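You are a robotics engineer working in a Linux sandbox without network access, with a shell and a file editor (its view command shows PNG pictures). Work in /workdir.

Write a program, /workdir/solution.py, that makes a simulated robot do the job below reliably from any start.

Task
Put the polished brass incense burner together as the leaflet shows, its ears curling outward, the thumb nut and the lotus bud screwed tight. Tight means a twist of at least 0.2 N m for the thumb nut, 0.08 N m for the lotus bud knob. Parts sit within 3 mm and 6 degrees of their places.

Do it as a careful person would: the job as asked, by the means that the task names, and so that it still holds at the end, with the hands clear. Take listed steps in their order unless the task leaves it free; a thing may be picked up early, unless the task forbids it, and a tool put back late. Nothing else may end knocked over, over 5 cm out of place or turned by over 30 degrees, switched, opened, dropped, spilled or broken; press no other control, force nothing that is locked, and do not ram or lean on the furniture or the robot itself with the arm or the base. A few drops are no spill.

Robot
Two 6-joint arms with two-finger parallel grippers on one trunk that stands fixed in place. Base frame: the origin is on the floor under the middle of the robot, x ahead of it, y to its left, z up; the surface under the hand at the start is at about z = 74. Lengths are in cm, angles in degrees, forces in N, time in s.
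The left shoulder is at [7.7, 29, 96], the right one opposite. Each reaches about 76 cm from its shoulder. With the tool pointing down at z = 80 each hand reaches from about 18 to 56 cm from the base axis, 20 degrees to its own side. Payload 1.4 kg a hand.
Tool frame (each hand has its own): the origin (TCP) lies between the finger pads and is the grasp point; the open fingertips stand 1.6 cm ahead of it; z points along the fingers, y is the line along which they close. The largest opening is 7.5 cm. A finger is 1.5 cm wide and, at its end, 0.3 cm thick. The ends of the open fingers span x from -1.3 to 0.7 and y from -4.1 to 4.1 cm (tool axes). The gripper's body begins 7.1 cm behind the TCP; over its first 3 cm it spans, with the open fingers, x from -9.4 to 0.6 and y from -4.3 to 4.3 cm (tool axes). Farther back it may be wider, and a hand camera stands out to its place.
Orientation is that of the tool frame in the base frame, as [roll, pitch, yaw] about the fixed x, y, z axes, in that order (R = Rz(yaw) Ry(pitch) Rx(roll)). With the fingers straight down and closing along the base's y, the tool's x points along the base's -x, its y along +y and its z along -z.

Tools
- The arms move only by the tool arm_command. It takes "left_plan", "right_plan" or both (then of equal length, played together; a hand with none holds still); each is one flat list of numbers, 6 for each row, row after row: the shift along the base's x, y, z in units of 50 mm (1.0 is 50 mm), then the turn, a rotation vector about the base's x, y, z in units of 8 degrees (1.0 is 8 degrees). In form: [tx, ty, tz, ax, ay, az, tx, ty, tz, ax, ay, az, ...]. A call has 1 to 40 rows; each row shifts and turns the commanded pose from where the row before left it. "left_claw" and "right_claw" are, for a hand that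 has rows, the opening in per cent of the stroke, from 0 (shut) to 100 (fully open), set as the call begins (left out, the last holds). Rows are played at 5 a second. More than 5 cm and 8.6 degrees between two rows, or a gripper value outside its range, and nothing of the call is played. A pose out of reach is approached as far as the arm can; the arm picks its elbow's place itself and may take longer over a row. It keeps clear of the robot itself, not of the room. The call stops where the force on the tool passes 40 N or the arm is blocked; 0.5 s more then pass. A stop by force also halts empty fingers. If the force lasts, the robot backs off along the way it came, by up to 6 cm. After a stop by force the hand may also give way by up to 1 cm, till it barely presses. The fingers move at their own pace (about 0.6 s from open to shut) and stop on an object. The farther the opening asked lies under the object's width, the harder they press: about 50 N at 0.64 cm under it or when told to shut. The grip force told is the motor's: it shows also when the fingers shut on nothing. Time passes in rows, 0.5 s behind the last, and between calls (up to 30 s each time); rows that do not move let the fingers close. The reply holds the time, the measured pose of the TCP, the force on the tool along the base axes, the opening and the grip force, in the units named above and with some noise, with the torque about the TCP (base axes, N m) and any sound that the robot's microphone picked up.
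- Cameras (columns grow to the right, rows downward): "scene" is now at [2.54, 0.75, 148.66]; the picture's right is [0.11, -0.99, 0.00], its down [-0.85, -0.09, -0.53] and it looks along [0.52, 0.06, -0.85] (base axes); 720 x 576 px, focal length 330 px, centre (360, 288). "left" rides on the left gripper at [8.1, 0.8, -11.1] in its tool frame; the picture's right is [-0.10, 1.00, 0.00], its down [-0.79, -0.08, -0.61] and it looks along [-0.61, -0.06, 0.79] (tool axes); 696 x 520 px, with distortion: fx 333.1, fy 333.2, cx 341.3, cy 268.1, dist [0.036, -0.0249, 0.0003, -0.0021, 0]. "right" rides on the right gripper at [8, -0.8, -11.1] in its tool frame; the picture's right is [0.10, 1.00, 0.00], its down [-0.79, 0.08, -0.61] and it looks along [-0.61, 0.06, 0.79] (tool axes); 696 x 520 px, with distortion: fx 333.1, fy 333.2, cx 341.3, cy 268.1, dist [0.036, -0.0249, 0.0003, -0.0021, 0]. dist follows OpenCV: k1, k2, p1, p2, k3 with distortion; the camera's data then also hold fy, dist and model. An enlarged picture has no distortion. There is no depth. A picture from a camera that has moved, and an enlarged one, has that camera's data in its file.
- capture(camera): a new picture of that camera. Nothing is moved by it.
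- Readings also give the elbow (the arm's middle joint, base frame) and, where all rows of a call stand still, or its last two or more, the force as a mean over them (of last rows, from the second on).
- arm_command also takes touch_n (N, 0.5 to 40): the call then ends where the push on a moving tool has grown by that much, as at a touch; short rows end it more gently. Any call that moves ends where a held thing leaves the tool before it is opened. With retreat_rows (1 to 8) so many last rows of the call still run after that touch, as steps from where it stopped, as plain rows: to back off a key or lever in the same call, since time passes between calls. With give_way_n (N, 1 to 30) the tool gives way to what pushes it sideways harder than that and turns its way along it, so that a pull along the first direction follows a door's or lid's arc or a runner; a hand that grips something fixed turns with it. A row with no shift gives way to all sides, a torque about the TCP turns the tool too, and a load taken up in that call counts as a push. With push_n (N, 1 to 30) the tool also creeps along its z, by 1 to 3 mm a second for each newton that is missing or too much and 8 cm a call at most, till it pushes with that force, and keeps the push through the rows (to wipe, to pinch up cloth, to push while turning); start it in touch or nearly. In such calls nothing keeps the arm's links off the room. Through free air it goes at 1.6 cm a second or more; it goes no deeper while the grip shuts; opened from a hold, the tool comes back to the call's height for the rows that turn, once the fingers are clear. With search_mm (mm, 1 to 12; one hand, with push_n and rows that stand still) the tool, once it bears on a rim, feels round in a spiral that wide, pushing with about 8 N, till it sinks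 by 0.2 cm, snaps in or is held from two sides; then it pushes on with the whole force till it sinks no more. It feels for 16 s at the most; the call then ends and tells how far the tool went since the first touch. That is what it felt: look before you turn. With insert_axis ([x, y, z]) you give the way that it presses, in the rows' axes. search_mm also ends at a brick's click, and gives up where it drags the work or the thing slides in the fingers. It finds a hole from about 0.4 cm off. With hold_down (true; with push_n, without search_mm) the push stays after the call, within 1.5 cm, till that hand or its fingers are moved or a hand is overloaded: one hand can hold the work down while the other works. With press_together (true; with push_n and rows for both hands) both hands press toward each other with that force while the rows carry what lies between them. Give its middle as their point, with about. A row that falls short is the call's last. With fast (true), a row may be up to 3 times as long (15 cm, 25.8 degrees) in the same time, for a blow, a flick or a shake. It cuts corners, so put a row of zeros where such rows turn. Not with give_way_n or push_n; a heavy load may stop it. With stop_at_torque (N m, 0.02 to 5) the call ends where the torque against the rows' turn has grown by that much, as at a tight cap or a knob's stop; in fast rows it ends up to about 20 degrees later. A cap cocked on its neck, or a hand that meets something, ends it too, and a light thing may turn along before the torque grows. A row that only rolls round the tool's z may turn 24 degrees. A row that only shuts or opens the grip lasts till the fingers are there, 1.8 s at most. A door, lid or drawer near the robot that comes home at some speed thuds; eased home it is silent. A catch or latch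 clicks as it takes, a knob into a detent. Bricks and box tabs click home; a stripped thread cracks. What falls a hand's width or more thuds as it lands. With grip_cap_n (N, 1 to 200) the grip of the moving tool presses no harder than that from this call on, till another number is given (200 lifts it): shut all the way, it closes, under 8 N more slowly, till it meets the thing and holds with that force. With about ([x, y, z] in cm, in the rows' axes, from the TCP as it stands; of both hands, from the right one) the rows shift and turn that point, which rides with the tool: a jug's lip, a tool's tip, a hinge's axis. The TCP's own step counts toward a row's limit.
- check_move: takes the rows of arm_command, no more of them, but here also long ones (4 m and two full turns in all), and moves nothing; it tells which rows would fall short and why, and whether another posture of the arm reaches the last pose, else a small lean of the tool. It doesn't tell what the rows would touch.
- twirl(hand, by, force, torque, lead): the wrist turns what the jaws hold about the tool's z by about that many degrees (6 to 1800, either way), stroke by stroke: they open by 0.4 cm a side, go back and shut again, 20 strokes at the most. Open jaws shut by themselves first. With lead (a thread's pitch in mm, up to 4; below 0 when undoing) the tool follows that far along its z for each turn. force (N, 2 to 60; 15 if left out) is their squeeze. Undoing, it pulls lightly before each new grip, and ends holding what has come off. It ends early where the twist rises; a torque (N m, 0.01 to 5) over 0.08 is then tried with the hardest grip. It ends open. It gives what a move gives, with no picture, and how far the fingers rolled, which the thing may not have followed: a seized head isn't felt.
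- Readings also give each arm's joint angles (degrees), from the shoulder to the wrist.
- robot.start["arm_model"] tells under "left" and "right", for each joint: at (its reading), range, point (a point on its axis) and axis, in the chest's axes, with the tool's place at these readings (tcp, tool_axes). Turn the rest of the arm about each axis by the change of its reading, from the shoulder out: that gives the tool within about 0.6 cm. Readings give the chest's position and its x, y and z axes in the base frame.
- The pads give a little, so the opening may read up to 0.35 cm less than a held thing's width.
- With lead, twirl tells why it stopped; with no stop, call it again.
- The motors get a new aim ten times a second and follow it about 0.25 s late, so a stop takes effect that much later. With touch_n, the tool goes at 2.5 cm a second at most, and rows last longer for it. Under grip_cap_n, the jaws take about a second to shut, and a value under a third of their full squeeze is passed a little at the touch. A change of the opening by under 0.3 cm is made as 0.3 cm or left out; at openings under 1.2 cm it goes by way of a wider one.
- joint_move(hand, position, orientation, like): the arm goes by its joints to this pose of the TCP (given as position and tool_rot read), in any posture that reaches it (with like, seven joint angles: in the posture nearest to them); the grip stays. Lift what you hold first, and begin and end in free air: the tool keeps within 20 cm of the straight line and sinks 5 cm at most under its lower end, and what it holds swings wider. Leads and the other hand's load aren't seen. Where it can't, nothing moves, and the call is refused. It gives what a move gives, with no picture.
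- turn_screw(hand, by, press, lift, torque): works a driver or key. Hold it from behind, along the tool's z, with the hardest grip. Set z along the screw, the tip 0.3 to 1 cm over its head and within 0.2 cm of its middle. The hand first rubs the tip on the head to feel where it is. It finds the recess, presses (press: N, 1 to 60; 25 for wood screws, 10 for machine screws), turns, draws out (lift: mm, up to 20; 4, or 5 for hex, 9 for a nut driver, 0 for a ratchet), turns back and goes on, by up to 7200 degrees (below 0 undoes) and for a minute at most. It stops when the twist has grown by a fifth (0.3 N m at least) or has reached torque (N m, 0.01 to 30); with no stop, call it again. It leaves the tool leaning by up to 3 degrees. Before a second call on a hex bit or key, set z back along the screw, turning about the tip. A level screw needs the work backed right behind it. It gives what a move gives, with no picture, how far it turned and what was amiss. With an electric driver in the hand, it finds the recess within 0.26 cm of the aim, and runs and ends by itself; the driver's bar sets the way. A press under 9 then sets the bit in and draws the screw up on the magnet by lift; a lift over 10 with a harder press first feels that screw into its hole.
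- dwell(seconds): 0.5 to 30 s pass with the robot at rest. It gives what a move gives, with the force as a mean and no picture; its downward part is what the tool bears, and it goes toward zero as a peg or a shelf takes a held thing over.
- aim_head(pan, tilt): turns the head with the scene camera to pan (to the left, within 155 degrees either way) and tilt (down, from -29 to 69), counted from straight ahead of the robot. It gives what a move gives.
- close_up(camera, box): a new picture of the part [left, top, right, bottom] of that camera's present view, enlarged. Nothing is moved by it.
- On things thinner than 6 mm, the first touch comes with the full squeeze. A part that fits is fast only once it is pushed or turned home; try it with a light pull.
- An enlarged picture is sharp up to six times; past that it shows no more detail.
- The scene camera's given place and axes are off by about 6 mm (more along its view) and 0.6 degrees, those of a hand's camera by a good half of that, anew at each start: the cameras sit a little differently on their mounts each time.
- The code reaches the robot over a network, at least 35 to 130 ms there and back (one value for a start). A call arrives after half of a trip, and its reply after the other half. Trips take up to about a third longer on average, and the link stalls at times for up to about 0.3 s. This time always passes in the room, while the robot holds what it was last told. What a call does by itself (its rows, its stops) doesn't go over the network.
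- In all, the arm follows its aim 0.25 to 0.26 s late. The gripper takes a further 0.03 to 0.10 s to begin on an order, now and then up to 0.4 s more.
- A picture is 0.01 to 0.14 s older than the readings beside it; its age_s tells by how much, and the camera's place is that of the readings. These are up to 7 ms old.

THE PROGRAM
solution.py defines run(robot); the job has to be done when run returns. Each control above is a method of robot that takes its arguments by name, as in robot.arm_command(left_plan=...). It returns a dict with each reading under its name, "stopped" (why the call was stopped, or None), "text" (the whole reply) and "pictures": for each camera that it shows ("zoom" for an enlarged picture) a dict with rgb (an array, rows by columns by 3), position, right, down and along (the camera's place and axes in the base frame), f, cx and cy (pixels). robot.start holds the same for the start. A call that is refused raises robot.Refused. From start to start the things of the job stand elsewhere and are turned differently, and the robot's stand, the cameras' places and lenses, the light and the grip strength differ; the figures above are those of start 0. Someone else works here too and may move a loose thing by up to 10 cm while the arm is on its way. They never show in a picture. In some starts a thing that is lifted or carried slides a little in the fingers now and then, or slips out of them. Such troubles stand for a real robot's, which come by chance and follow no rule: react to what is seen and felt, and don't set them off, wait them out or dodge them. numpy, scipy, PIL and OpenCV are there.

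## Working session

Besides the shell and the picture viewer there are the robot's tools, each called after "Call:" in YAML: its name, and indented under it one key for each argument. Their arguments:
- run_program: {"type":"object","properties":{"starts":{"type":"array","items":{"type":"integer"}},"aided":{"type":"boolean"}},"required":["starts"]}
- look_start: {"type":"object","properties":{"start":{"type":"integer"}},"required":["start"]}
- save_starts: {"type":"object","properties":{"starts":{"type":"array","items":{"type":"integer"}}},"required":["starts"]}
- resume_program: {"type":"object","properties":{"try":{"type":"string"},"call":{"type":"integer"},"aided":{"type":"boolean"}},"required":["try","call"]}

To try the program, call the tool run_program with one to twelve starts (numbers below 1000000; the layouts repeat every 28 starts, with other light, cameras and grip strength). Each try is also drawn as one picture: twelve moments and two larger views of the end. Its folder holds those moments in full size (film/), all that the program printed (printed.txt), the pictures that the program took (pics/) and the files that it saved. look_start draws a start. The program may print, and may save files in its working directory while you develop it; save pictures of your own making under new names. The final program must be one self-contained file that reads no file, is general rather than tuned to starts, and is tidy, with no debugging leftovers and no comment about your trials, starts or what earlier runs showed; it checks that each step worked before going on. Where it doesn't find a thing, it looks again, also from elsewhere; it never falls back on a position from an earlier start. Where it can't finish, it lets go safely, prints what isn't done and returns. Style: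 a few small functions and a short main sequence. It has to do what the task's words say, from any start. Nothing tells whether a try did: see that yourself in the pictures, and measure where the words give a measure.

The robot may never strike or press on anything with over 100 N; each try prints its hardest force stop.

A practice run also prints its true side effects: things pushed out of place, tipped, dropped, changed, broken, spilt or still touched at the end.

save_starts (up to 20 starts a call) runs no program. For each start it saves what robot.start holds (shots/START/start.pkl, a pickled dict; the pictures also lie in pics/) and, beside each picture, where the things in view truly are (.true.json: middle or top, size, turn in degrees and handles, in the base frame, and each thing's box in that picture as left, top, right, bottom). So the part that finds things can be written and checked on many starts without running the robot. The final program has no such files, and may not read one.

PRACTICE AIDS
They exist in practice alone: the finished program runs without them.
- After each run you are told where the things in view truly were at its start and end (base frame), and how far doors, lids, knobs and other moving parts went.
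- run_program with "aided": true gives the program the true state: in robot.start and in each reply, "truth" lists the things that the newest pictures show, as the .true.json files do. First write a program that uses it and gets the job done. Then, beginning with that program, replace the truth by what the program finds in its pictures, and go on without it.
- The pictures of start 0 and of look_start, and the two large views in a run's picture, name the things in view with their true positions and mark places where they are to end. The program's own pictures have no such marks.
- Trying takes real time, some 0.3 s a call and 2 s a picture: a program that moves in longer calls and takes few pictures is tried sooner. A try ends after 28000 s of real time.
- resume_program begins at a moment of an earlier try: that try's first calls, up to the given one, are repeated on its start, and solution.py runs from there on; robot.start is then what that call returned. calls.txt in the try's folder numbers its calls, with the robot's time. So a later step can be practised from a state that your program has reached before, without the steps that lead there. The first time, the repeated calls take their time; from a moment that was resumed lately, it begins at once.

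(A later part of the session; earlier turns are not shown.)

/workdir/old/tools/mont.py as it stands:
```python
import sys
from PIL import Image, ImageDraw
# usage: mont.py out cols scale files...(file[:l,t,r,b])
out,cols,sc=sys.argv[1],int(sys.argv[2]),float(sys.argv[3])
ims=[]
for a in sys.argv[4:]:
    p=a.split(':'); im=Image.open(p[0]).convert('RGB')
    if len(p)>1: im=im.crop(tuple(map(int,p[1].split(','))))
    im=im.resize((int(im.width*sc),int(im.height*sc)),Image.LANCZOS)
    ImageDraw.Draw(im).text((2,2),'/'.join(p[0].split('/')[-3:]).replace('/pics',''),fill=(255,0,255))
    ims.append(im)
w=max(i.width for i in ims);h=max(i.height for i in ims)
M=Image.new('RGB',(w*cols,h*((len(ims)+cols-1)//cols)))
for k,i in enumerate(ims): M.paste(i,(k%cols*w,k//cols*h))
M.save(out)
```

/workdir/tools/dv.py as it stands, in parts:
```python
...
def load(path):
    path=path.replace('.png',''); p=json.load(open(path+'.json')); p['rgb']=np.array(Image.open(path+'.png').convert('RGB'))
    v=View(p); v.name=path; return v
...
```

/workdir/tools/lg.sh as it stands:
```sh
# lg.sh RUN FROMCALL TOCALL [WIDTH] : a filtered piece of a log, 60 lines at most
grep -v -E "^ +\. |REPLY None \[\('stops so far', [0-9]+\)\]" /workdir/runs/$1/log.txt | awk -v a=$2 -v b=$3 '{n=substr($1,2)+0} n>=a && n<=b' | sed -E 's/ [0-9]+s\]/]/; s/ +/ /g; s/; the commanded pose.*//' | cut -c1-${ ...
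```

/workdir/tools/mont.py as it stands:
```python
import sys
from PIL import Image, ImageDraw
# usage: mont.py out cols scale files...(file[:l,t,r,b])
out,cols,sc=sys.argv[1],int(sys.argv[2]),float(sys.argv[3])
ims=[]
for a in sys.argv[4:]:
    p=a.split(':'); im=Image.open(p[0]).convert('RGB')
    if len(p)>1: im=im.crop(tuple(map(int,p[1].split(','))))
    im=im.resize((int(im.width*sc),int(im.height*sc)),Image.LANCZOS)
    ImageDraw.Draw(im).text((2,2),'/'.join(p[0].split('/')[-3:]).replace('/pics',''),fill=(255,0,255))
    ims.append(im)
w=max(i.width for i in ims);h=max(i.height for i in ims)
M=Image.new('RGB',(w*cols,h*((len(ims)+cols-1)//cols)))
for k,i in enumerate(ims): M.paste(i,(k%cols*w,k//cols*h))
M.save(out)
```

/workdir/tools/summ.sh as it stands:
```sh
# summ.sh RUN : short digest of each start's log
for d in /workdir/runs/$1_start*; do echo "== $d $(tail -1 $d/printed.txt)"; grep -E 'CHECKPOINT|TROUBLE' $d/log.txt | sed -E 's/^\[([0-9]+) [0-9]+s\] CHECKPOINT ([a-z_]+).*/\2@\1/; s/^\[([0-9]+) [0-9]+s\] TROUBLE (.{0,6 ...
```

```bash
cd /workdir; sh tools/summ.sh 056 | cut -c1-700; for s in 84 86 87 89 90 92 94 95 96 97; do echo "$s $(grep -E 'stroke|confirm' runs/056_start$s/log.txt | awk '/stroke/{printf "%s ", $5} /confirm/{printf "| "}')"; done
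```

```text
== /workdir/runs/056_start84 The incense burner is put together.
survey@9 plinth@32 stem@67 bowl@101 thumb_nut@255 first_ear@288 second_ear@322 lid@349 lotus_bud@483 
== /workdir/runs/056_start86 The incense burner is put together.
survey@9 plinth@33 <<36 the stem is not where it was>> stem@81 <<85 the bowl is not where it was>> bowl@123 thumb_nut@328 first_ear@362 second_ear@398 lid@425 lotus_bud@559 
== /workdir/runs/056_start87 The incense burner is put together.
survey@10 plinth@56 stem@92 <<96 the bowl is not where it was>> bowl@139 thumb_nut@293 first_ear@326 second_ear@360 lid@393 lotus_bud@529 
== /workdir/runs/056_start89 The incense burner is put together.
survey@9 <<17 the left arm was stopped in row 14 (left hand): the held thi>> plinth@49 stem@86 <<96 the left arm was stopped in row 24 (left hand): the held thi>> bowl@135 <<144 the right arm was stopped in row 11 (right hand): the held t>> thumb_nut@312 first_ear@345 second_ear@383 lid@411 <<436 the right arm was stopped in row 9 (right hand): the held th>> lotus_bud@594 
== /workdir/runs/056_start90 The incense burner is put together.
survey@10 <<21 the left arm was stopped in row 23 (left hand): the arm was >> plinth@54 stem@90 bowl@122 thumb_nut@295 first_ear@327 <<384 the second ear is not seen where it should be>> <<411 the right arm was stopped in row 11 (right hand): the held t>> <<450 the hand doesn't come to rest over the second ear>> second_ear@518 lid@548 lotus_bud@703 
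== /workdir/runs/056_start92 The incense burner is put together.
survey@9 plinth@32 stem@66 bowl@97 <<139 the thumb nut is not where it was>> thumb_nut@285 first_ear@317 second_ear@348 lid@375 lotus_bud@526 
== /workdir/runs/056_start94 The incense burner is put together.
survey@9 <<20 the left arm was stopped in row 34 (left hand): the arm was >> plinth@53 stem@91 bowl@124 <<151 the right arm was stopped in row 7 (right hand): the held th>> <<188 the left arm was stopped in row 9 (left hand): the held thin>> <<204 the thumb nut is not where it was>> thumb_nut@368 first_ear@402 second_ear@434 lid@466 <<470 the lotus bud is not where it was>> lotus_bud@614 
== /workdir/runs/056_start95 The incense burner is put together.
survey@8 <<21 the left arm was stopped in row 16 (left hand): the arm was >> plinth@31 stem@63 bowl@100 <<104 the lotus bud is not where it was>> <<115 the lotus bud can't be reached>> <<127 the lotus bud can't be reached>> thumb_nut@274 first_ear@307 second_ear@338 lid@365 lotus_bud@518 
== /workdir/runs/056_start96 The incense burner is put together.
survey@9 plinth@32 stem@65 bowl@97 <<245 the thumb nut is not in the fingers>> thumb_nut@295 first_ear@329 second_ear@365 lid@394 lotus_bud@534 
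== /workdir/runs/056_start97 The incense burner is put together.
survey@9 plinth@32 stem@69 bowl@102 thumb_nut@236 first_ear@271 second_ear@302 lid@333 <<342 the right arm was stopped in row 8 (right hand): the held th>> lotus_bud@485 
84 | | 190 190 190 190 190 190 190 190 190 190 190 108 18 5 | | | | 190 190 190 190 190 190 190 190 190 190 190 49 23 17 | 
86 | | 190 190 190 190 190 190 190 190 190 190 190 110 22 18 | | | | 190 190 190 190 190 190 190 190 190 190 190 105 25 19 | 
87 | | 190 190 190 190 190 190 190 190 190 190 190 107 17 4 | | | | 190 190 190 190 190 190 190 190 190 190 190 93 17 21 | 
89 | | 190 190 190 190 190 190 190 190 190 190 190 110 20 16 | | | | 190 190 190 190 190 190 190 190 190 190 190 115 19 16 | 
90 | | 190 190 190 190 190 190 190 190 190 190 190 112 19 14 | | | | 190 190 190 190 190 190 190 190 190 190 190 113 21 14 | 
92 | | 190 190 190 190 190 190 190 190 190 190 190 105 19 4 | | | | 190 190 190 190 190 190 190 190 190 190 190 92 20 45 | 
94 | | 190 190 190 190 190 190 190 190 190 190 190 105 14 8 | | | | 190 190 190 190 190 190 190 190 190 190 190 102 18 15 | 
95 | | 190 190 190 190 190 190 190 190 190 190 190 111 17 11 | | | | 190 190 190 190 190 190 190 190 190 190 190 154 34 45 | 
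96 | | 190 190 190 190 190 190 190 190 190 190 190 110 18 17 | | | | 190 190 190 190 190 190 190 190 190 190 190 99 29 15 | 
97 | | 190 190 190 190 190 190 190 190 190 190 190 106 20 14 | | | | 190 190 190 190 190 190 190 190 190 190 190 107 21 16 | 
```

```bash
cd /workdir; ls runs/056_start95/*.jpg | tail -32 | xargs -n1 basename | tr '\n' ' '; grep -n TROUBLE runs/056_start95/log.txt | cut -c1-100
```

```text
d032_observe_thumb_nut.jpg d033_look_first_ear.jpg d034_look_first_ear.jpg d035_observe_first_ear.jpg d036_observe_first_ear.jpg d037_observe_first_ear.jpg d038_observe_first_ear.jpg d039_look_second_ear.jpg d040_look_second_ear.jpg d041_observe_second_ear.jpg d042_observe_second_ear.jpg d043_observe_second_ear.jpg d044_observe_second_ear.jpg d045_look_lid.jpg d046_look_lid.jpg d047_observe_lid.jpg d048_observe_lid.jpg d049_observe_lid.jpg d050_observe_lid.jpg d051_look_lotus_bud.jpg d052_look_lotus_bud.jpg d053_look_lotus_bud.jpg d054_look_lotus_bud.jpg d055_look_lotus_bud.jpg d056_observe_lotus_bud.jpg d057_observe_lotus_bud.jpg d058_observe_lotus_bud.jpg d059_observe_lotus_bud.jpg d060_observe_lotus_bud.jpg d061_observe_lotus_bud.jpg d062_observe_lotus_bud.jpg d063_observe_lotus_bud.jpg 25:[21 72s] TROUBLE the left arm was stopped in row 16 (left hand): the arm was blocked; the command
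138:[104 325s] TROUBLE the lotus bud is not where it was
149:[115 353s] TROUBLE the lotus bud can't be reached
161:[127 380s] TROUBLE the lotus bud can't be reached
```

```bash
cd /workdir; sh tools/lg.sh 056_start84 366 487 150; sh tools/lg.sh 056_start95 100 135 260 | cut -c1-260
```

```text
[368] observe [0.84 0.81] [0.84 0.85] jump [-0.26 0.07 -0.64 -0.06 0.56 4.08] slid [-0.02 -0.01 0.02 0.63 -0.3 -0.59]
[371] observe [0.89 0.8 ] [0.87 0.82] jump [ 0.21 0.1 0.38 -0.06 -0.17 -4.5 ] slid [ 0.01 0.01 -0.02 -0.34 -0.28 0.09]
[374] observe [0.89 0.81] [0.85 0.83] jump [ 0.16 -0.11 0.25 0.12 -0.08 0.63] slid [ 0.01 -0. -0.01 -0.04 0.42 0.08]
[377] observe [0.88 0.8 ] [0.84 0.83] jump [ 0.07 -0.09 0.01 0.09 -0. -0.25] slid [-0.01 0.01 0.02 -0.35 0.05 -0.23]
[377] miss [-0.04 0.16 -0.07] [ 0.33 -0.08 -0.06]
[379] sink 0.52 [ 0.06 -0.07 0.61 0.1 -0.06 0.07] 2.58
[381] observe [0.85 0.81] [0.82 0.84] jump [-0.07 0.04 0.02 0.2 -0.03 0.02] slid [-0.02 0.01 0.02 -0.32 -0.28 -1.12]
[381] seated [-0.04 -0.01 0.61 0.27 0.35 1.2 ] 
[384] stroke 0.61 190 [0.0, 1.2, 4.4] [0.06, -0.3, 0.07] 2.58 
[391] stroke 0.55 190 [4.1, 3.4, 6.2] [-0.28, 0.09, 0.11] 2.55 
[398] stroke 0.5 190 [5.1, 5.6, 6.1] [-0.34, 0.21, 0.1] 2.58 
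[405] stroke 0.45 190 [4.2, 3.6, 8.4] [-0.35, 0.25, 0.08] 2.55 
[412] stroke 0.4 190 [3.0, 3.0, 5.8] [-0.14, -0.09, 0.08] 2.58 
[419] stroke 0.34 190 [2.3, 5.0, 14.3] [-0.4, 0.13, 0.08] 2.58 
[426] stroke 0.29 190 [-1.9, 3.8, 12.2] [-0.3, -0.05, 0.05] 2.55 
[431] observe [0.82 0.8 ] [0.82 0.8 ] jump [-0. -0.14 -0.05 -0.07 0.18 -1.09] slid 
[431] height [-0.03 -0.01 0.24 0.18 0.74 0.42]
[435] stroke 0.24 190 [2.5, 3.2, 15.3] [-0.32, 0.11, 0.1] 2.61 
[442] stroke 0.19 190 [-1.7, 3.3, 12.6] [-0.06, -0.27, 0.08] 2.55 
[449] stroke 0.13 190 [0.1, 3.5, 13.8] [-0.19, -0.09, 0.1] 2.58 
[456] stroke 0.08 190 [0.3, 4.4, 13.4] [-0.12, -0.11, 0.04] 2.55 
[463] REPLY stopped in row 8 (right hand): the torque grew by the amount asked
[463] stroke 0.03 49 [0.2, 1.5, -1.1] [-0.01, -0.08, -0.01] 2.58 
[470] REPLY stopped in row 4 (right hand): the torque grew by the amount asked
[470] stroke 0.01 23 [2.6, 1.5, 0.3] [0.0, 0.04, -0.03] 2.55 
[477] REPLY stopped in row 4 (right hand): the torque grew by the amount asked
[477] stroke 0.01 17 [0.4, 1.2, -0.4] [-0.02, -0.03, -0.01] 2.58 
[483] observe [0.79 0.79] [0.83 0.81] jump [ 0.13 -0.09 0. 0.02 -0.09 0.31] slid 
[483] confirm [-0.03 -0.01 0.01 0.31 0.68 0.49] 
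[483] CHECKPOINT lotus_bud call 483
[100] observe [0.82 0.72] [0.76 0.78] jump [-0.04 -0.29 0. 0.32 0.42 -0.35] slid 
[100] confirm [ 0. -0.06 -0.1 1.16 0.04 -1.09] 
[100] CHECKPOINT bowl call 100
[100] plan lotus bud 0.92 right 1 use 0 [ 13 27 118 1 19 23] [-18 53 79 76 -23 40] [ 36. -30. 74.] [-0.1 0.2 1. ]
[104] look lotus bud 0.44 jump [-3.1 -0.62 -1.42 -0. -0. -0. ] part [ 44.86 -25.12 75.77] [-0.98 0.18 0.09] 0.014 
[104] TROUBLE the lotus bud is not where it was
[115] burner [ 0.12 -0.06 0. 0. 0. 0.24]
[115] survey 61 [('thumb ', [53.0, -31.0, 76.0, 1.0]), ('first ', [58.0, -16.0, 78.0, 1.0]), ('second', [58.0, -25.0, 78.0, 1.0]), ('lid', [47.0, -16.0, 78.0, 1.0]), ('lotus ', [54.0, -27.0, 76.0, -0.05])]
[115] TROUBLE the lotus bud can't be reached
[127] burner [ 0. 0.03 0. 0. 0. -0.07]
[127] survey 61 [('thumb ', [53.0, -31.0, 76.0, 1.0]), ('first ', [58.0, -16.0, 78.0, 1.0]), ('second', [58.0, -25.0, 78.0, 1.0]), ('lid', [47.0, -16.0, 78.0, 1.0]), ('lotus ', [54.0, -27.0, 76.0, -0.06])]
[127] TROUBLE the lotus bud can't be reached
```

```bash
cd /workdir; sh tools/lg.sh 056_start96 120 262 150; sh tools/lg.sh 056_start90 327 452 170
```

```text
[120] look lotus bud 0.77 jump [-0.05 -0.11 0.07 0. -0. 0. ] part [ 41.24 -24.59 75.35] [-0.77 -0.63 -0. ] -0.007 
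[122] grip lotus bud 2.53 59.9 [ 0.08 0.01 -0.16 0.01 0.35 0.04]
[123] lift 2.53 [-0.31 0.16 -0.31 0.63 -0.13 -0.13]
[125] sink 1.96 [-0.02 -0.09 1.94 0.03 0. -0.08] 2.53
[126] sink 0.74 [ 0.02 -0.02 0.77 -0.1 -0.15 0.02] 2.53
[127] sink -0.43 [ 0.07 -0.03 -0.47 -0.1 -0.02 0.18] 2.53
[128] sink -1.67 [-0.3 0.33 -0.67 1.12 1.31 -0.48] 2.53
[132] look lotus bud 0.88 jump [-0.17 0.32 0.66 -0. 0. 0. ] part [ 30.76 -24.74 76.01] [-0.01 -0.01 1. ] -0.016 
[132] plan thumb nut 0.65 right 0 use 0 [16 52 62 65 1 93] [ 52 13 104 61 1 -95] [29. -8. 83.] [0. 0. 1.]
[135] look thumb nut 0.9 jump [ 0.12 -0.37 -0.4 -0. -0. 0. ] part [ 49.95 -13.25 75.93] [ 0. -0.01 1. ] 0.007 
[135] plan thumb nut 0.65 right 0 use 0 [16 51 62 65 1 94] [ 53 13 104 62 1 -94] [29. -8. 83.] [0. 0. 1.]
[137] look thumb nut 0.87 jump [ 0.03 0.03 0.01 0. -0. 0. ] part [ 49.95 -13.25 75.93] [ 0. -0.01 1. ] 0.001 
[139] grip thumb nut 2.62 60.1 [ 0.02 0.09 0.08 0.07 0.05 -0. ]
[140] lift 2.62 [ 0.05 -0.39 0.47 0.01 -0.11 -0.05]
[146] observe [0.87 0.75] [0.82 0.86] jump [-0.23 -0.89 0.19 -0.45 -0.82 -0.33] slid [-0.06 0.03 0.06 -1.47 0.29 0.88]
[149] observe [0.85 0.67] [0.72 0.83] jump [0.28 0.08 0.09 0.09 0.14 0.23] slid [ 0. -0.03 -0.01 0.87 -0.04 -0.44]
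[152] observe [0.82 0.65] [0.73 0.79] jump [-0.12 0.07 0.01 -0.22 -0.18 -0.5 ] slid [ 0.02 -0.01 -0.03 0.36 0.06 -0.08]
[155] observe [0.82 0.71] [0.77 0.81] jump [-0.16 -0.24 -0.09 0.03 0.21 0.26] slid [ 0.02 0.04 0.02 -1.08 0.46 0.25]
[159] observe [0.82 0.68] [0.77 0.79] jump [ 0.03 -0.04 -0.03 0.06 -0.09 0.11] slid [-0.03 -0.01 0.04 0.44 -0.23 1.33]
[159] miss [-0.08 -0.05 0.05] [-0.45 0.01 1.29]
[161] sink 1.05 [-0.01 -0.04 1.06 0.11 0. -0.08] 2.62
[162] sink 0.46 [ 0.01 0.03 0.51 -0.03 -0.03 0.13] 2.62
[164] observe [0.85 0.7 ] [0.8 0.79] jump [ 0.03 -0.05 0.09 0.02 -0.04 -0.06] slid [ 0.04 0.01 -0.03 -0.37 0.38 -0.29]
[164] seated [ 0.08 -0.05 0.64 -0.52 -0.2 0.36] 
[167] stroke 0.64 190 [2.6, 1.7, 3.8] [0.41, -0.02, 0.14] 2.62 
[174] stroke 0.58 190 [2.4, -0.4, 4.5] [0.39, -0.13, 0.08] 2.62 
[181] stroke 0.53 190 [2.3, 2.3, 2.6] [0.15, -0.23, 0.05] 2.62 
[188] stroke 0.48 190 [3.7, 3.2, 4.5] [-0.02, 0.17, 0.08] 2.62 
[195] stroke 0.42 190 [4.0, 2.0, 5.5] [0.06, 0.22, 0.09] 2.62 
[202] stroke 0.37 190 [4.2, 2.1, 4.7] [0.08, 0.04, 0.08] 2.59 
[209] stroke 0.32 190 [5.1, 3.6, 3.6] [0.09, 0.11, 0.08] 2.62 
[214] observe [0.84 0.74] [0.88 0.79] jump [ 0.03 -0.08 -0.05 -0.06 0.06 -0.21] slid 
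[214] height [ 0.08 -0.1 0.33 -1.2 0.1 0.2 ]
[218] stroke 0.33 190 [3.1, 2.0, 4.4] [0.18, 0.03, 0.07] 2.61 
[225] stroke 0.28 190 [2.2, 1.4, 3.8] [0.12, -0.1, 0.06] 2.61 
[232] stroke 0.23 190 [2.9, 2.2, 5.2] [-0.01, 0.15, 0.1] 2.61 
[239] stroke 0.17 190 [4.5, 2.5, 2.9] [0.16, 0.05, 0.11] 2.61 
[245] no grip 0.0 42.1 [0.3, 0.8, 0.7]
[245] TROUBLE the thumb nut is not in the fingers
[255] burner [-0.22 0.45 -0.39 -0.75 0.9 -0.37]
[255] survey 56 [('thumb ', [29.0, -7.0, 84.0, 1.0]), ('first ', [58.0, -5.0, 78.0, 1.0]), ('second', [57.0, -14.0, 78.0, 1.0]), ('lid', [48.0, -4.0, 
[261] observe [0.87 0.78] [0.8 0.84] jump [-0.04 0.72 -0.38 -0.9 0.6 -0.16] slid 
[327] observe [0.81 0.81] [0.91 0.8 ] jump [ 0.44 0.16 -0.05 0.08 -0.37 -0.02] slid 
[327] confirm [-0.09 0.03 0.02 2.84 1.91 -1.92] 
[327] CHECKPOINT first_ear call 327
[327] plan second ear 0.7 right 1 use 0 [28 59 63 29 59 -8] [-42 49 91 40 -50 4] [ 42. -36. 76.] [-0.3 -0.9 -0.3]
[331] look second ear 0.78 jump [ 0.32 -1.85 -1.19 -0.39 1.5 0.6 ] part [ 57.64 -21.26 77.88] [0.01 0.05 1. ] 0.007 
[331] plan second ear 0.7 right 1 use 0 [30 59 60 34 61 -4] [-39 46 93 36 -50 9] [ 42. -36. 76.] [-0.3 -0.9 -0.3]
[333] look second ear 0.77 jump [ 0.1 -0.06 -0.09 0.09 0.26 -0.08] part [ 57.64 -21.26 77.88] [0.01 0.05 1. ] 0.007 
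[335] grip second ear 2.21 56.9 [ 0.01 0.04 0.09 0.08 -0.2 -0.09]
[337] draw [-0.01 -0.02 2.55 -0.11 0.08 -0.01]
[338] lift 2.21 [ 0.01 -0.02 -0.45 0.18 0.1 0.02]
[340] sink 1.97 [ 0.07 -0.01 2.23 -0.28 -0.29 0.02] 2.2
[341] sink 1.03 [ 0.04 0.05 1.14 0.07 0.21 -0.04] 2.2
[342] sink -0.06 [ 0.1 -0.02 0.11 -0. -0. -0.06] 2.2
[343] sink -1.09 [ 0.05 0.06 -0.94 0.21 0.21 0.06] 2.2
[344] sink -2.14 [ 0.29 0. -1.64 0.43 -0.42 -0.08] 2.2
[345] sink -2.84 [ 0.38 0.13 -1.55 1.99 -0.97 -0.32] 2.2
[349] look second ear 0.9 jump [-1.1 0.5 1.81 -5.77 -0.59 -1.52] part [ 41.47 -39.88 74.2 ] [-0.48 -0.88 -0.02] 1.0 
[349] plan second ear 0.7 right 0 use 1 [ 0 39 91 49 3 -65] [ 84 83 134 -132 57 175] [26. -2. 83.] [ 0. -0. 1.]
[352] look second ear 0.95 jump [-1.56 1.65 0.31 -7. 5.28 1.52] part [ 42.34 -39.74 74.19] [-0.42 -0.91 -0.03] 0.999 
[352] plan second ear 0.7 right 0 use 1 [ -6 38 93 43 -4 -69] [ 82 76 133 -119 56 -173] [26. -2. 83.] [ 0. -0. 1.]
[354] look second ear 0.87 jump [-0.27 -0.47 -0.03 -0.19 -2.64 -0.04] part [ 42.34 -39.74 74.22] [-0.42 -0.91 0.02] 0.999 
[358] grip second ear 0.81 56.9 [ 0.31 -0.21 0.09 -0.44 -0.87 0.01]
[359] lift 0.79 [ 0.11 -0.09 0.13 -0.18 -0.05 0.12]
[359] meeting 0.79 1.17 (array([47., 0., 87.]), array([ 24., 50., 53., 64., -27., 93.]))
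[360] plan second ear 0.79 left 0 use 0 [-48 22 124 -36 -34 14] [-69 -7 136 7 -9 87] [26. -2. 83.] [ 0. -0. 1.]
[363] look second ear 0.93 jump [-1.91 -1.07 0.34 -5.53 1.47 0.09] part [44.5 1.99 86.85] [-0.41 0.82 0.4 ] 0.906 
[363] plan second ear 0.79 left 0 use 0 [-46 24 123 -36 -33 21] [-65 -4 133 9 -9 92] [26. -2. 83.] [ 0. -0. 1.]
[365] look second ear 0.87 jump [-0.04 0.11 -0.08 0.32 0.7 -0. ] part [44.51 2. 86.85] [-0.41 0.82 0.4 ] 0.907 
[367] grip second ear 2.21 57.5 [-0.09 -0.1 0.13 -0.08 -0.11 -0.13]
[376] observe [0.87 0.43] [0.88 0.66] jump [-0.47 -1.51 0.65 1.72 -0.38 0.25] slid [-0.07 0.06 0.47 0.29 0.85 0.07]
[376] AGAIN the second ear is not seen where it should be
[377] lift 2.21 [-0.6 -0.09 0.05 -0.13 -1.16 -0.02]
[380] observe [0.88 0.4 ] [0.84 0.66] jump [-0.56 -1.61 0.66 1.66 -0.39 -0.11] slid [-0.06 0.04 0.43 0.52 0.77 0.19]
[380] AGAIN the second ear is not seen where it should be
[381] lift 2.2 [-0.57 -0.15 0.01 -0.4 -1.17 0.02]
[384] observe [0.88 0.41] [0.87 0.66] jump [-0.51 -1.56 0.64 1.64 -0.4 0.01] slid [-0.09 -0.12 0.38 2.13 0.79 -0.24]
[384] AGAIN the second ear is not seen where it should be
[384] TROUBLE the second ear is not seen where it should be
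[385] lift 2.2 [-0.51 0.05 -0.31 -0.16 -1. 0. ]
[388] sink 1.89 [ 0. 0.03 1.83 0.17 -0.03 0.1 ] 2.2
[389] sink 0.63 [ 0.21 0.16 0.63 0.1 -0.23 0.26] 2.2
[390] sink -0.57 [ 0.31 -0.09 0.16 -1.59 -0.51 0.26] 2.2
[394] look second ear 0.89 jump [ 1.47 0.88 -0.31 -0.2 -0.27 -1.36] part [36.3 19.91 74.27] [ 0.17 0.98 -0. ] 1.0 
[401] burner [-0.23 -0.23 -0.03 -0.09 -0.91 -1.81]
[401] survey 51 [('second', [35.0, 19.0, 75.0, 0.05]), ('lid', [43.0, -23.0, 78.0, 1.0]), ('lotus ', [25.0, 10.0, 76.0, 1.0])]
[401] plan second ear 0.7 right 0 use 1 [ 56 63 45 43 -14 -19] [ 85 83 121 -161 54 -35] [25. -2. 83.] [-0. 0. 1.]
[404] look second ear 0.8 jump [ 0.61 0.96 0.27 6.21 2.31 -0.19] part [34.64 19.46 74.59] [0.16 0.99 0. ] 1.0 
[404] plan second ear 0.7 right 0 use 1 [ 58 64 42 49 -8 -20] [ 84 87 121 -164 49 -39] [25. -2. 83.] [-0. 0. 1.]
[406] look second ear 0.84 jump [ 0.09 0.2 -0.25 0.3 0.3 -0.47] part [34.64 19.46 74.59] [ 0.16 0.99 -0. ] 1.0 
[410] grip second ear 0.78 56.9 [ 0.05 0.16 -0.26 0.21 -0.14 0.06]
[411] REPLY stopped in row 11 (right hand): the held thing left the tool
[411] TROUBLE the right arm was stopped in row 11 (right hand): the held thing left the tool
[423] burner [ 0.18 -0.03 0. -0. -0. 0.85]
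[423] survey 50 [('second', [34.0, 19.0, 75.0, 0.05]), ('lid', [43.0, -23.0, 78.0, 1.0]), ('lotus ', [25.0, 10.0, 76.0, 1.0])]
[423] plan second ear 0.7 right 0 use 1 [ 58 60 50 45 -6 -17] [ 83 87 123 -165 47 -37] [25. -2. 83.] [-0. 0. 1.]
[427] look second ear 0.89 jump [-0.09 -0.15 0.1 0.48 0.18 0.26] part [33.86 18.78 74.65] [0.22 0.97 0.01] 1.0 
[427] plan second ear 0.7 right 0 use 1 [ 59 61 49 46 -6 -17] [ 83 87 122 -164 47 -38] [25. -2. 83.] [-0. 0. 1.]
[429] look second ear 0.83 jump [ 0.06 0.19 -0.16 -0.02 -0.44 -0.19] part [33.86 18.78 74.64] [ 0.22 0.97 -0. ] 1.0 
[433] grip second ear 0.78 56.8 [-0.04 -0.03 -0.36 0.2 -0.07 0.03]
[434] lift 0.78 [-0.09 -0.17 -0.13 0. -0.04 0.14]
```

```bash
cd /workdir; cp solution.py v/solution_dev_v13.py; cat > solution.py <<'E'
def run(robot):
    r = robot.start
    print({k: r[k] for k in r if k.startswith('right') and 'elbow' not in k})
    p = robot.close_up(camera='left', box=[200,200,500,424]); print([(x['name'], x['centre']) for x in p['truth'] if 'nut' in x['name'] or 'bowl' in x['name']])
    robot.capture(camera='right'); robot.capture(camera='left')
E
ls runs/056_start90/*.jpg | xargs -n1 basename | sed -n 40,62p | tr '\n' ' '
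```

```text
d040_observe_first_ear.jpg d041_observe_first_ear.jpg d042_look_second_ear.jpg d043_look_second_ear.jpg d044_look_second_ear.jpg d045_look_second_ear.jpg d046_look_second_ear.jpg d047_look_second_ear.jpg d048_look_second_ear.jpg d049_observe_second_ear.jpg d050_observe_second_ear.jpg d051_observe_second_ear.jpg d052_look_second_ear.jpg d053_survey.jpg d054_look_second_ear.jpg d055_look_second_ear.jpg d056_survey.jpg d057_look_second_ear.jpg d058_look_second_ear.jpg d059_look_second_ear.jpg d060_look_second_ear.jpg d061_look_second_ear.jpg d062_look_second_ear.jpg 
```

Call:
resume_program:
  try: "056_start96"
  call: 243
  aided: true

```text
start 96: the program ran to its end; ended at 705 s after 3 calls; force stops 0; side effects: none; picture: runs/057_start96/film.png
truly, at the start (base frame, cm): brass plinth middle [51.3, 17.4, 79.0], turned -89.0 degrees; burner stem middle [38.6, 38.7, 76.5], turned -109.0 degrees; burner bowl middle [55.4, 40.8, 78.1], turned -85.0 degrees; burner ear middle [57.3, -4.7, 78.3], turned 88.0 degrees; burner ear middle [57.0, -14.5, 78.3], turned -92.0 degrees; pierced burner lid middle [48.6, -4.1, 77.6], turned -109.0 degrees; thumb nut middle [49.8, -13.6, 76.3], turned -163.0 degrees; lotus bud knob middle [42.0, -16.5, 76.1], turned -1.0 degrees; long red lacquer board middle [52.0, 37.5, 74.4], turned -90.0 degrees; square red lacquer board middle [51.0, -9.4, 75.3], turned -92.0 degrees
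truly, at the end (base frame, cm): brass plinth middle [28.9, -7.6, 79.0], turned -64.0 degrees; burner stem middle [28.9, -7.6, 78.2], turned 116.0 degrees; burner bowl middle [28.8, -7.6, 83.5], turned -64.0 degrees; burner ear middle [57.3, -4.7, 78.3], turned 88.0 degrees; burner ear middle [57.0, -14.5, 78.3], turned -92.0 degrees; pierced burner lid middle [48.6, -4.1, 77.6], turned -109.0 degrees; thumb nut middle [28.9, -7.6, 84.1], turned 146.0 degrees; lotus bud knob middle [31.1, -25.3, 76.0], turned -27.0 degrees; square red lacquer board middle [51.0, -9.4, 75.3], turned -92.0 degrees; long red lacquer board middle [52.0, 37.5, 74.4], turned -90.0 degrees
{'right_position': [29.01, -6.79, 87.49], 'right_tool_rot': [-178.1, -0.5, -32.4], 'right_ft_force': [0.0, -0.6, -0.4], 'right_torque': [-0.03, -0.04, 0.02], 'right_finger_gap': 4.41, 'right_gripper_force': 0.1, 'right_joint angles': [53.1, 13.5, 0.0, 114.1, 50.5, 90.3, -94.4], "right joints allow a turn about the tool's z of": [220.0, -20.0]}
[('burner bowl', [28.8, -7.6, 83.5]), ('thumb nut', [28.9, -7.6, 84.1])]
```

```bash
cd /workdir; ls runs/057_start96/pics | tail; python3 tools/mont.py v/m.jpg 2 1.0 $(ls runs/057_start96/pics/*.png | tail -3) runs/056_start90/d049_observe_second_ear.jpg
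```

```text
290_zoom.json
290_zoom.png
291_right.json
291_right.png
292_left.json
292_left.png
```

Call:
resume_program:
  try: "056_start96"
  call: 236
  aided: true

```text
start 96: the program ran to its end; ended at 687 s after 3 calls; force stops 0; side effects: none; picture: runs/058_start96/film.png
truly, at the start (base frame, cm): brass plinth middle [51.3, 17.4, 79.0], turned -89.0 degrees; burner stem middle [38.6, 38.7, 76.5], turned -109.0 degrees; burner bowl middle [55.4, 40.8, 78.1], turned -85.0 degrees; burner ear middle [57.3, -4.7, 78.3], turned 88.0 degrees; burner ear middle [57.0, -14.5, 78.3], turned -92.0 degrees; pierced burner lid middle [48.6, -4.1, 77.6], turned -109.0 degrees; thumb nut middle [49.8, -13.6, 76.3], turned -163.0 degrees; lotus bud knob middle [42.0, -16.5, 76.1], turned -1.0 degrees; long red lacquer board middle [52.0, 37.5, 74.4], turned -90.0 degrees; square red lacquer board middle [51.0, -9.4, 75.3], turned -92.0 degrees
truly, at the end (base frame, cm): brass plinth middle [28.9, -7.6, 79.0], turned -64.0 degrees; burner stem middle [28.9, -7.6, 78.2], turned 116.0 degrees; burner bowl middle [28.8, -7.6, 83.5], turned -64.0 degrees; burner ear middle [57.3, -4.7, 78.3], turned 88.0 degrees; burner ear middle [57.0, -14.5, 78.3], turned -92.0 degrees; pierced burner lid middle [48.6, -4.1, 77.6], turned -109.0 degrees; thumb nut middle [28.9, -7.6, 84.2], turned -26.0 degrees; lotus bud knob middle [31.1, -25.3, 76.0], turned -27.0 degrees; square red lacquer board middle [51.0, -9.4, 75.3], turned -92.0 degrees; long red lacquer board middle [52.0, 37.5, 74.4], turned -90.0 degrees
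{'right_position': [28.88, -6.9, 87.34], 'right_tool_rot': [-178.3, -0.5, -32.4], 'right_ft_force': [0.1, -0.2, -0.8], 'right_torque': [-0.04, -0.05, -0.01], 'right_finger_gap': 4.41, 'right_gripper_force': 0.1, 'right_joint angles': [53.2, 13.4, 0.0, 114.6, 50.3, 90.4, -94.4], "right joints allow a turn about the tool's z of": [220.0, -20.0]}
[('burner bowl', [28.8, -7.6, 83.5]), ('thumb nut', [28.9, -7.6, 84.2])]
```

View /workdir/v/m.jpg

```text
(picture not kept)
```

```bash
cd /workdir; cat > tools/drift.py <<'E'
import pickle,glob,sys,numpy as np,re
np.set_printoptions(precision=2,suppress=True,linewidth=200)
for R in sorted(sum([glob.glob(f'runs/{a}_start*') for a in sys.argv[1:]],[])):
    log=open(R+'/log.txt').read()
    ds={}
    for f in sorted(glob.glob(R+'/d*_observe_[tl][ho]*.pkl')):
        d=pickle.load(open(f,'rb')); ds[d['call']]=d
    out=[]
    for m in re.finditer(r'\[(\d+) \d+s\]\s+(seated|height) ',log):
        d=ds.get(int(m[1]))
        if d:
            F=d['views'][0][5][0]; P=d['bodies'][0][1]
            out.append(f"{d['bodies'][0][0][:3]} {m[2][0]} {F[:3,3]-P[:3,3]}")
    print(R[5:],' | '.join(out))
E
python3 tools/drift.py 056 051
```

```text
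051_start72 thu s [-0.13  0.04  3.1 ] | thu h [0.29 0.27 5.06] | lot s [-0.01 -0.01  2.83] | lot h [ 0.01 -0.21  4.77]
051_start73 thu s [-0.06  0.02  3.25] | thu h [ 0.11 -0.    5.09] | lot s [-0.06  0.03  2.83] | lot h [ 0.03 -0.19  5.05]
051_start74 thu s [-0.12  0.06  3.24] | thu h [0.28 0.01 4.94] | lot s [ 0.12 -0.09  2.95] | lot h [ 0.28 -0.11  4.82]
051_start75 thu s [-0.13  0.07  3.34] | thu h [-0.08 -0.09  5.13] | lot s [-0.05  0.02  2.79] | lot h [ 0.2  -0.36  4.67]
051_start76 thu s [-0.1   0.03  3.29] | thu h [ 0.17 -0.07  5.15] | lot s [-0.08  0.06  2.66] | lot h [ 0.42 -0.19  4.89]
051_start77 thu s [ 0.14 -0.12  3.33] | thu h [ 0.19 -0.22  5.06] | lot s [-0.15  0.01  2.71] | lot h [ 0.05 -0.49  4.68]
051_start78 thu s [-0.09  0.04  3.19] | thu h [ 0.21 -0.05  5.29] | lot s [ 0.06 -0.05  2.54] | lot h [ 0.13 -0.13  4.86]
051_start79 thu s [-0.14  0.03  3.18] | thu s [-0.12  0.07  3.14] | thu h [0.13 0.05 5.18] | lot s [-0.    0.    2.91] | lot h [ 0.28 -0.29  4.78]
051_start80 thu s [-0.15  0.07  3.28] | thu h [0.17 0.   4.95] | lot s [ 0.06 -0.05  2.7 ] | lot h [ 0.13 -0.23  4.7 ]
051_start81 thu s [-0.21  0.11  3.16] | thu h [0.32 0.26 5.26] | lot s [ 0.11 -0.06  2.69] | lot h [-0.01 -0.08  4.81]
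051_start82 thu s [ 0.08 -0.08  3.39] | thu h [0.08 0.08 4.91] | lot s [-0.06  0.02  2.8 ] | lot h [ 0.51 -0.22  4.62]
051_start83 thu s [-0.1   0.05  3.43] | thu h [-0.01 -0.16  5.17] | lot s [-0.01 -0.01  2.71] | lot h [-0.12 -0.25  4.76]
056_start84 thu s [-0.04  0.01  3.36] | thu h [0.38 0.09 4.96] | lot s [-0.12  0.1   2.65] | lot h [ 0.36 -0.45  4.83]
056_start86 thu s [-0.06  0.02  3.15] | thu h [0.2  0.09 5.26] | lot s [-0.12  0.06  2.67] | lot h [ 0.1  -0.12  4.64]
056_start87 thu s [-0.01 -0.03  3.16] | thu h [ 0.31 -0.02  5.29] | lot s [-0.11  0.06  2.51] | lot h [ 0.4  -0.19  4.69]
056_start89 thu s [ 0.1  -0.16  3.14] | thu s [ 0.12 -0.11  3.16] | thu h [ 0.19 -0.14  4.99] | lot s [-0.03 -0.07  2.65] | lot h [ 0.33 -0.42  4.57]
056_start90 thu s [ 0.19 -0.13  3.53] | thu h [ 0.07 -0.13  5.14] | lot s [-0.06  0.02  2.72] | lot h [ 0.1  -0.18  4.85]
056_start92 thu s [-0.04 -0.03  3.25] | thu h [-0.    0.03  5.14] | lot s [ 0.01 -0.03  2.85] | lot h [ 0.03 -0.18  4.89]
056_start94 thu s [-0.02 -0.09  2.96] | thu h [-0.27 -0.44  5.13] | lot s [-0.07  0.01  2.51] | lot h [ 0.29 -0.2   4.97]
056_start95 thu s [ 0.07 -0.07  3.11] | thu h [ 0.25 -0.04  5.3 ] | lot s [ 0.14 -0.12  2.85] | lot h [ 0.31 -0.39  4.72]
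056_start96 thu s [ 0.01 -0.04  3.24] | thu h [ 0.24 -0.05  5.6 ] | lot s [-0.05  0.    2.78] | lot s [-0.02  0.01  2.76] | lot h [ 0.04 -0.43  5.  ]
056_start97 thu s [ 0.03 -0.06  3.31] | thu h [0.12 0.16 5.06] | lot s [ 0.13 -0.09  2.82] | lot h [0.45 0.16 4.57]
```

```bash
cd /workdir; sh tools/lg.sh 056_start90 434 520 175 | grep -v sink; grep -n "def vantage" -A22 src/e_plan.py; grep -n "def edge_on" -A6 src/e_plan.py
```

```text
[434] lift 0.78 [-0.09 -0.17 -0.13 0. -0.04 0.14]
[434] meeting 1.02 1.17 (array([37., 10., 87.]), array([ 42., 42., 66., 42., -33., 16.]))
[435] plan second ear 1.05 left 0 use 0 [ 6 40 98 67 65 -93] [-40 -2 132 9 23 -72] [25. -2. 83.] [-0. 0. 1.]
[438] look second ear 0.67 jump [ 1.64 3.77 -1.16 -10.65 -5.64 13.98] part [37.69 13.08 86.9 ] [ 0.73 0.69 -0.01] 0.764 
[438] plan second ear 0.6 left 0 use 0 [ 0 39 94 78 60 -91] [-44 2 118 34 29 -53] [25. -2. 83.] [-0. 0. 1.]
[441] look second ear 0.6 jump [ 0.08 6.12 1.6 -5.03 -2.32 0.35] part [37.77 13.04 86.82] [0.65 0.76 0.08] 0.693 
[441] plan second ear 0.72 left 0 use 0 [-25 26 85 65 35 48] [-74 -15 146 4 -8 107] [25. -2. 83.] [-0. 0. 1.]
[444] look second ear 0.76 jump [ 5.37 -6.55 -0.1 7.7 4.84 -16.38] part [37.76 6.91 86.8 ] [0.67 0.73 0.09] 0.741 
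[444] plan second ear 0.61 left 0 use 0 [-18 5 112 52 35 46] [-85 -3 149 -15 -33 85] [25. -2. 83.] [-0. 0. 1.]
[447] look second ear 0.71 jump [ 2.88 -3.19 -0.12 7.18 1.08 5. ] part [32.46 13.45 86.74] [0.69 0.72 0.07] 0.736 
[447] plan second ear 1.05 left 0 use 0 [ 7 16 128 51 55 -95] [-48 -8 142 -1 18 -72] [25. -2. 83.] [-0. 0. 1.]
[450] look second ear 0.79 jump [-0.23 6.29 -0.18 -0.76 -1.32 0. ] part [29.7 16.54 86.57] [ 0.84 0.52 -0.13] 0.649 
[450] plan second ear 0.92 left 0 use 0 [ -8 30 109 68 55 -97] [-48 -9 140 2 17 -71] [25. -2. 83.] [-0. 0. 1.]
[450] TROUBLE the hand doesn't come to rest over the second ear
[453] lift 0.78 [-0.12 -0.08 -0.13 0.17 -0.35 -0.29]
[463] look second ear 0.9 jump [ 0.11 0.17 -0.18 1.09 0.12 -0.8 ] part [46.59 5.41 74.27] [ 0.34 0.94 -0. ] 1.0 
[470] burner [-0.18 0.03 0. -0. -0. -0.86]
[470] survey 53 [('second', [47.0, 6.0, 75.0, 0.04]), ('lid', [43.0, -23.0, 78.0, 1.0]), ('lotus ', [25.0, 10.0, 76.0, 1.0])]
[470] plan second ear 0.7 right 0 use 1 [ 38 57 55 46 -12 -29] [ 83 87 123 -165 49 -39] [25. -2. 83.] [-0. 0. 1.]
[473] look second ear 0.85 jump [ 0.09 -0.01 0.5 0.52 0.41 -0.19] part [46.55 5.56 74.67] [0.34 0.94 0. ] 1.0 
[473] plan second ear 0.7 right 0 use 1 [ 38 58 56 45 -11 -29] [ 83 88 121 -165 48 -39] [25. -2. 83.] [-0. 0. 1.]
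[475] look second ear 0.84 jump [ 0.05 0.04 0.01 0.15 0.28 -0.16] part [46.55 5.56 74.67] [0.34 0.94 0. ] 1.0 
[481] grip second ear 0.77 57.0 [-0.04 0.01 -0.25 0.29 -0.09 0.1 ]
[482] lift 0.77 [-0.08 -0.06 0.46 -0.32 -0.15 -0.18]
[482] meeting 1.06 1.17 (array([42., 10., 87.]), array([ 38., 52., 48., 52., -34., 12.]))
[483] plan second ear 1.06 left 0 use 0 [ 0 39 94 57 61 -101] [-48 -9 140 2 18 -70] [25. -2. 83.] [-0. 0. 1.]
[486] look second ear 0.77 jump [-2.45 -3.19 0.04 5.56 -3.16 -6.1 ] part [42.63 12.95 86.31] [ 0.73 0.68 -0.03] 0.793 
[486] plan second ear 1.03 left 0 use 0 [ 5 48 85 67 67 -98] [-41 -2 134 4 21 -74] [25. -2. 83.] [-0. 0. 1.]
[489] look second ear 0.79 jump [-0.24 0.11 -0.1 0.62 0.74 0.24] part [42.63 12.95 86.3 ] [ 0.74 0.68 -0.04] 0.795 
[489] plan second ear 0.94 left 0 use 0 [ 5 49 84 67 68 -97] [-41 -2 134 3 22 -74] [25. -2. 83.] [-0. 0. 1.]
[491] look second ear 0.83 jump [-0.06 -0.26 -0.18 -1.57 -0.63 -0.39] part [42.63 12.95 86.28] [ 0.74 0.67 -0.04] 0.804 
[493] grip second ear 2.21 57.4 [-0.07 0.01 -0.05 0.01 0.13 0.21]
[502] observe [0.85 0.83] [0.83 0.88] jump [-4.5 -1.24 0.47 -0.06 -8.78 -5.72] slid [ 0.05 -0.06 -0.28 0.37 -1.58 -1.13]
[505] observe [0.82 0.8 ] [0.89 0.83] jump [-0.05 0.25 -0.12 -0.37 -0.09 -0.07] slid [-0.05 0.04 0.04 -1.13 0.55 0.74]
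[505] miss [-0.01 -0.21 0.21] [-0.77 -0.12 1. ]
[513] observe [0.82 0.81] [0.85 0.83] jump [ 0.09 -0.03 0.02 0.11 -0.15 -0.13] slid [ 0.01 0.08 -0.06 -0.8 0.06 0.25]
[513] seated [ 0.05 0.05 0.05 0.78 -0.04 -0.34] 
[518] observe [0.82 0.82] [0.85 0.88] jump [-0.11 0.06 -0.1 -0.39 -0.1 -0.09] slid 
[518] confirm [ 0.1 -0.02 0.05 -3.06 -1.81 -0.53] 
[518] CHECKPOINT second_ear call 518
[518] plan lid 1.2 right 0 use 0 [ 15 33 88 61 -7 -95] [47 11 93 66 5 5] [28. -8. 86.] [-0. 0. 1.]
98:def vantage(plan, part, tree):
99-    """The tool's pose for the look before the take."""
100-    hand, T = plan.hand, backed(plan.start @ plan.take, 5.5 + part.proud)
101-    poses = [T @ pose(side * ASIDE * edge_on(plan, part) * Y) for side in (-1, 1)]
102-    return max(poses, key=lambda T: min(hand.ease(T), hand.clearance(tree, hand.cloud(hand.gap), T) / 2))
103-
104-
105-def settled(part, T):
106-    """The pose that the part comes to rest in when it is let go on the table at T."""
107-    rests = [R for mesh, rotation, _ in part.rests if mesh is part.shape for R in resting(mesh, rotation, range(0, 360, 5))]
108-    rest = min(rests, key=lambda R: norm((R - T)[:3, :3]) + 0.7 * apply(R, part.shape.cloud)[:, 2].max())
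109-    return pose([*apply(T, part.shape.middle)[:2], TABLE]) @ rest
110-
111-
112-def spread(poses, part, tree, spots):
113-    """The poses, which are given round the origin, moved to each spot of the table that has room for the part."""
114-    moved = [pose(spot) @ np.array(poses) for spot in spots if tree.query(spot)[0] > 5 + part.shape.size / 2]
115-    return np.reshape(moved, (-1, *np.shape(poses)[1:]))
116-
117-
118-def lay_downs(part, rotations, tree, spots):
119-    """Poses on bare table in which the part can be set down, turned in one of those ways, and the poses it then rests in."""
120-    poses = [T for rotation in rotations for T in resting(part.shape, rotation, range(0, 360, 20))]
93:def edge_on(plan, part):
94-    """Whether the fingers close on the faces of a flat part, of which their camera then sees only the edge."""
95-    return part.flat and abs(plan.take[1, 1]) > 0.8
96-
97-
98-def vantage(plan, part, tree):
99-    """The tool's pose for the look before the take."""
```

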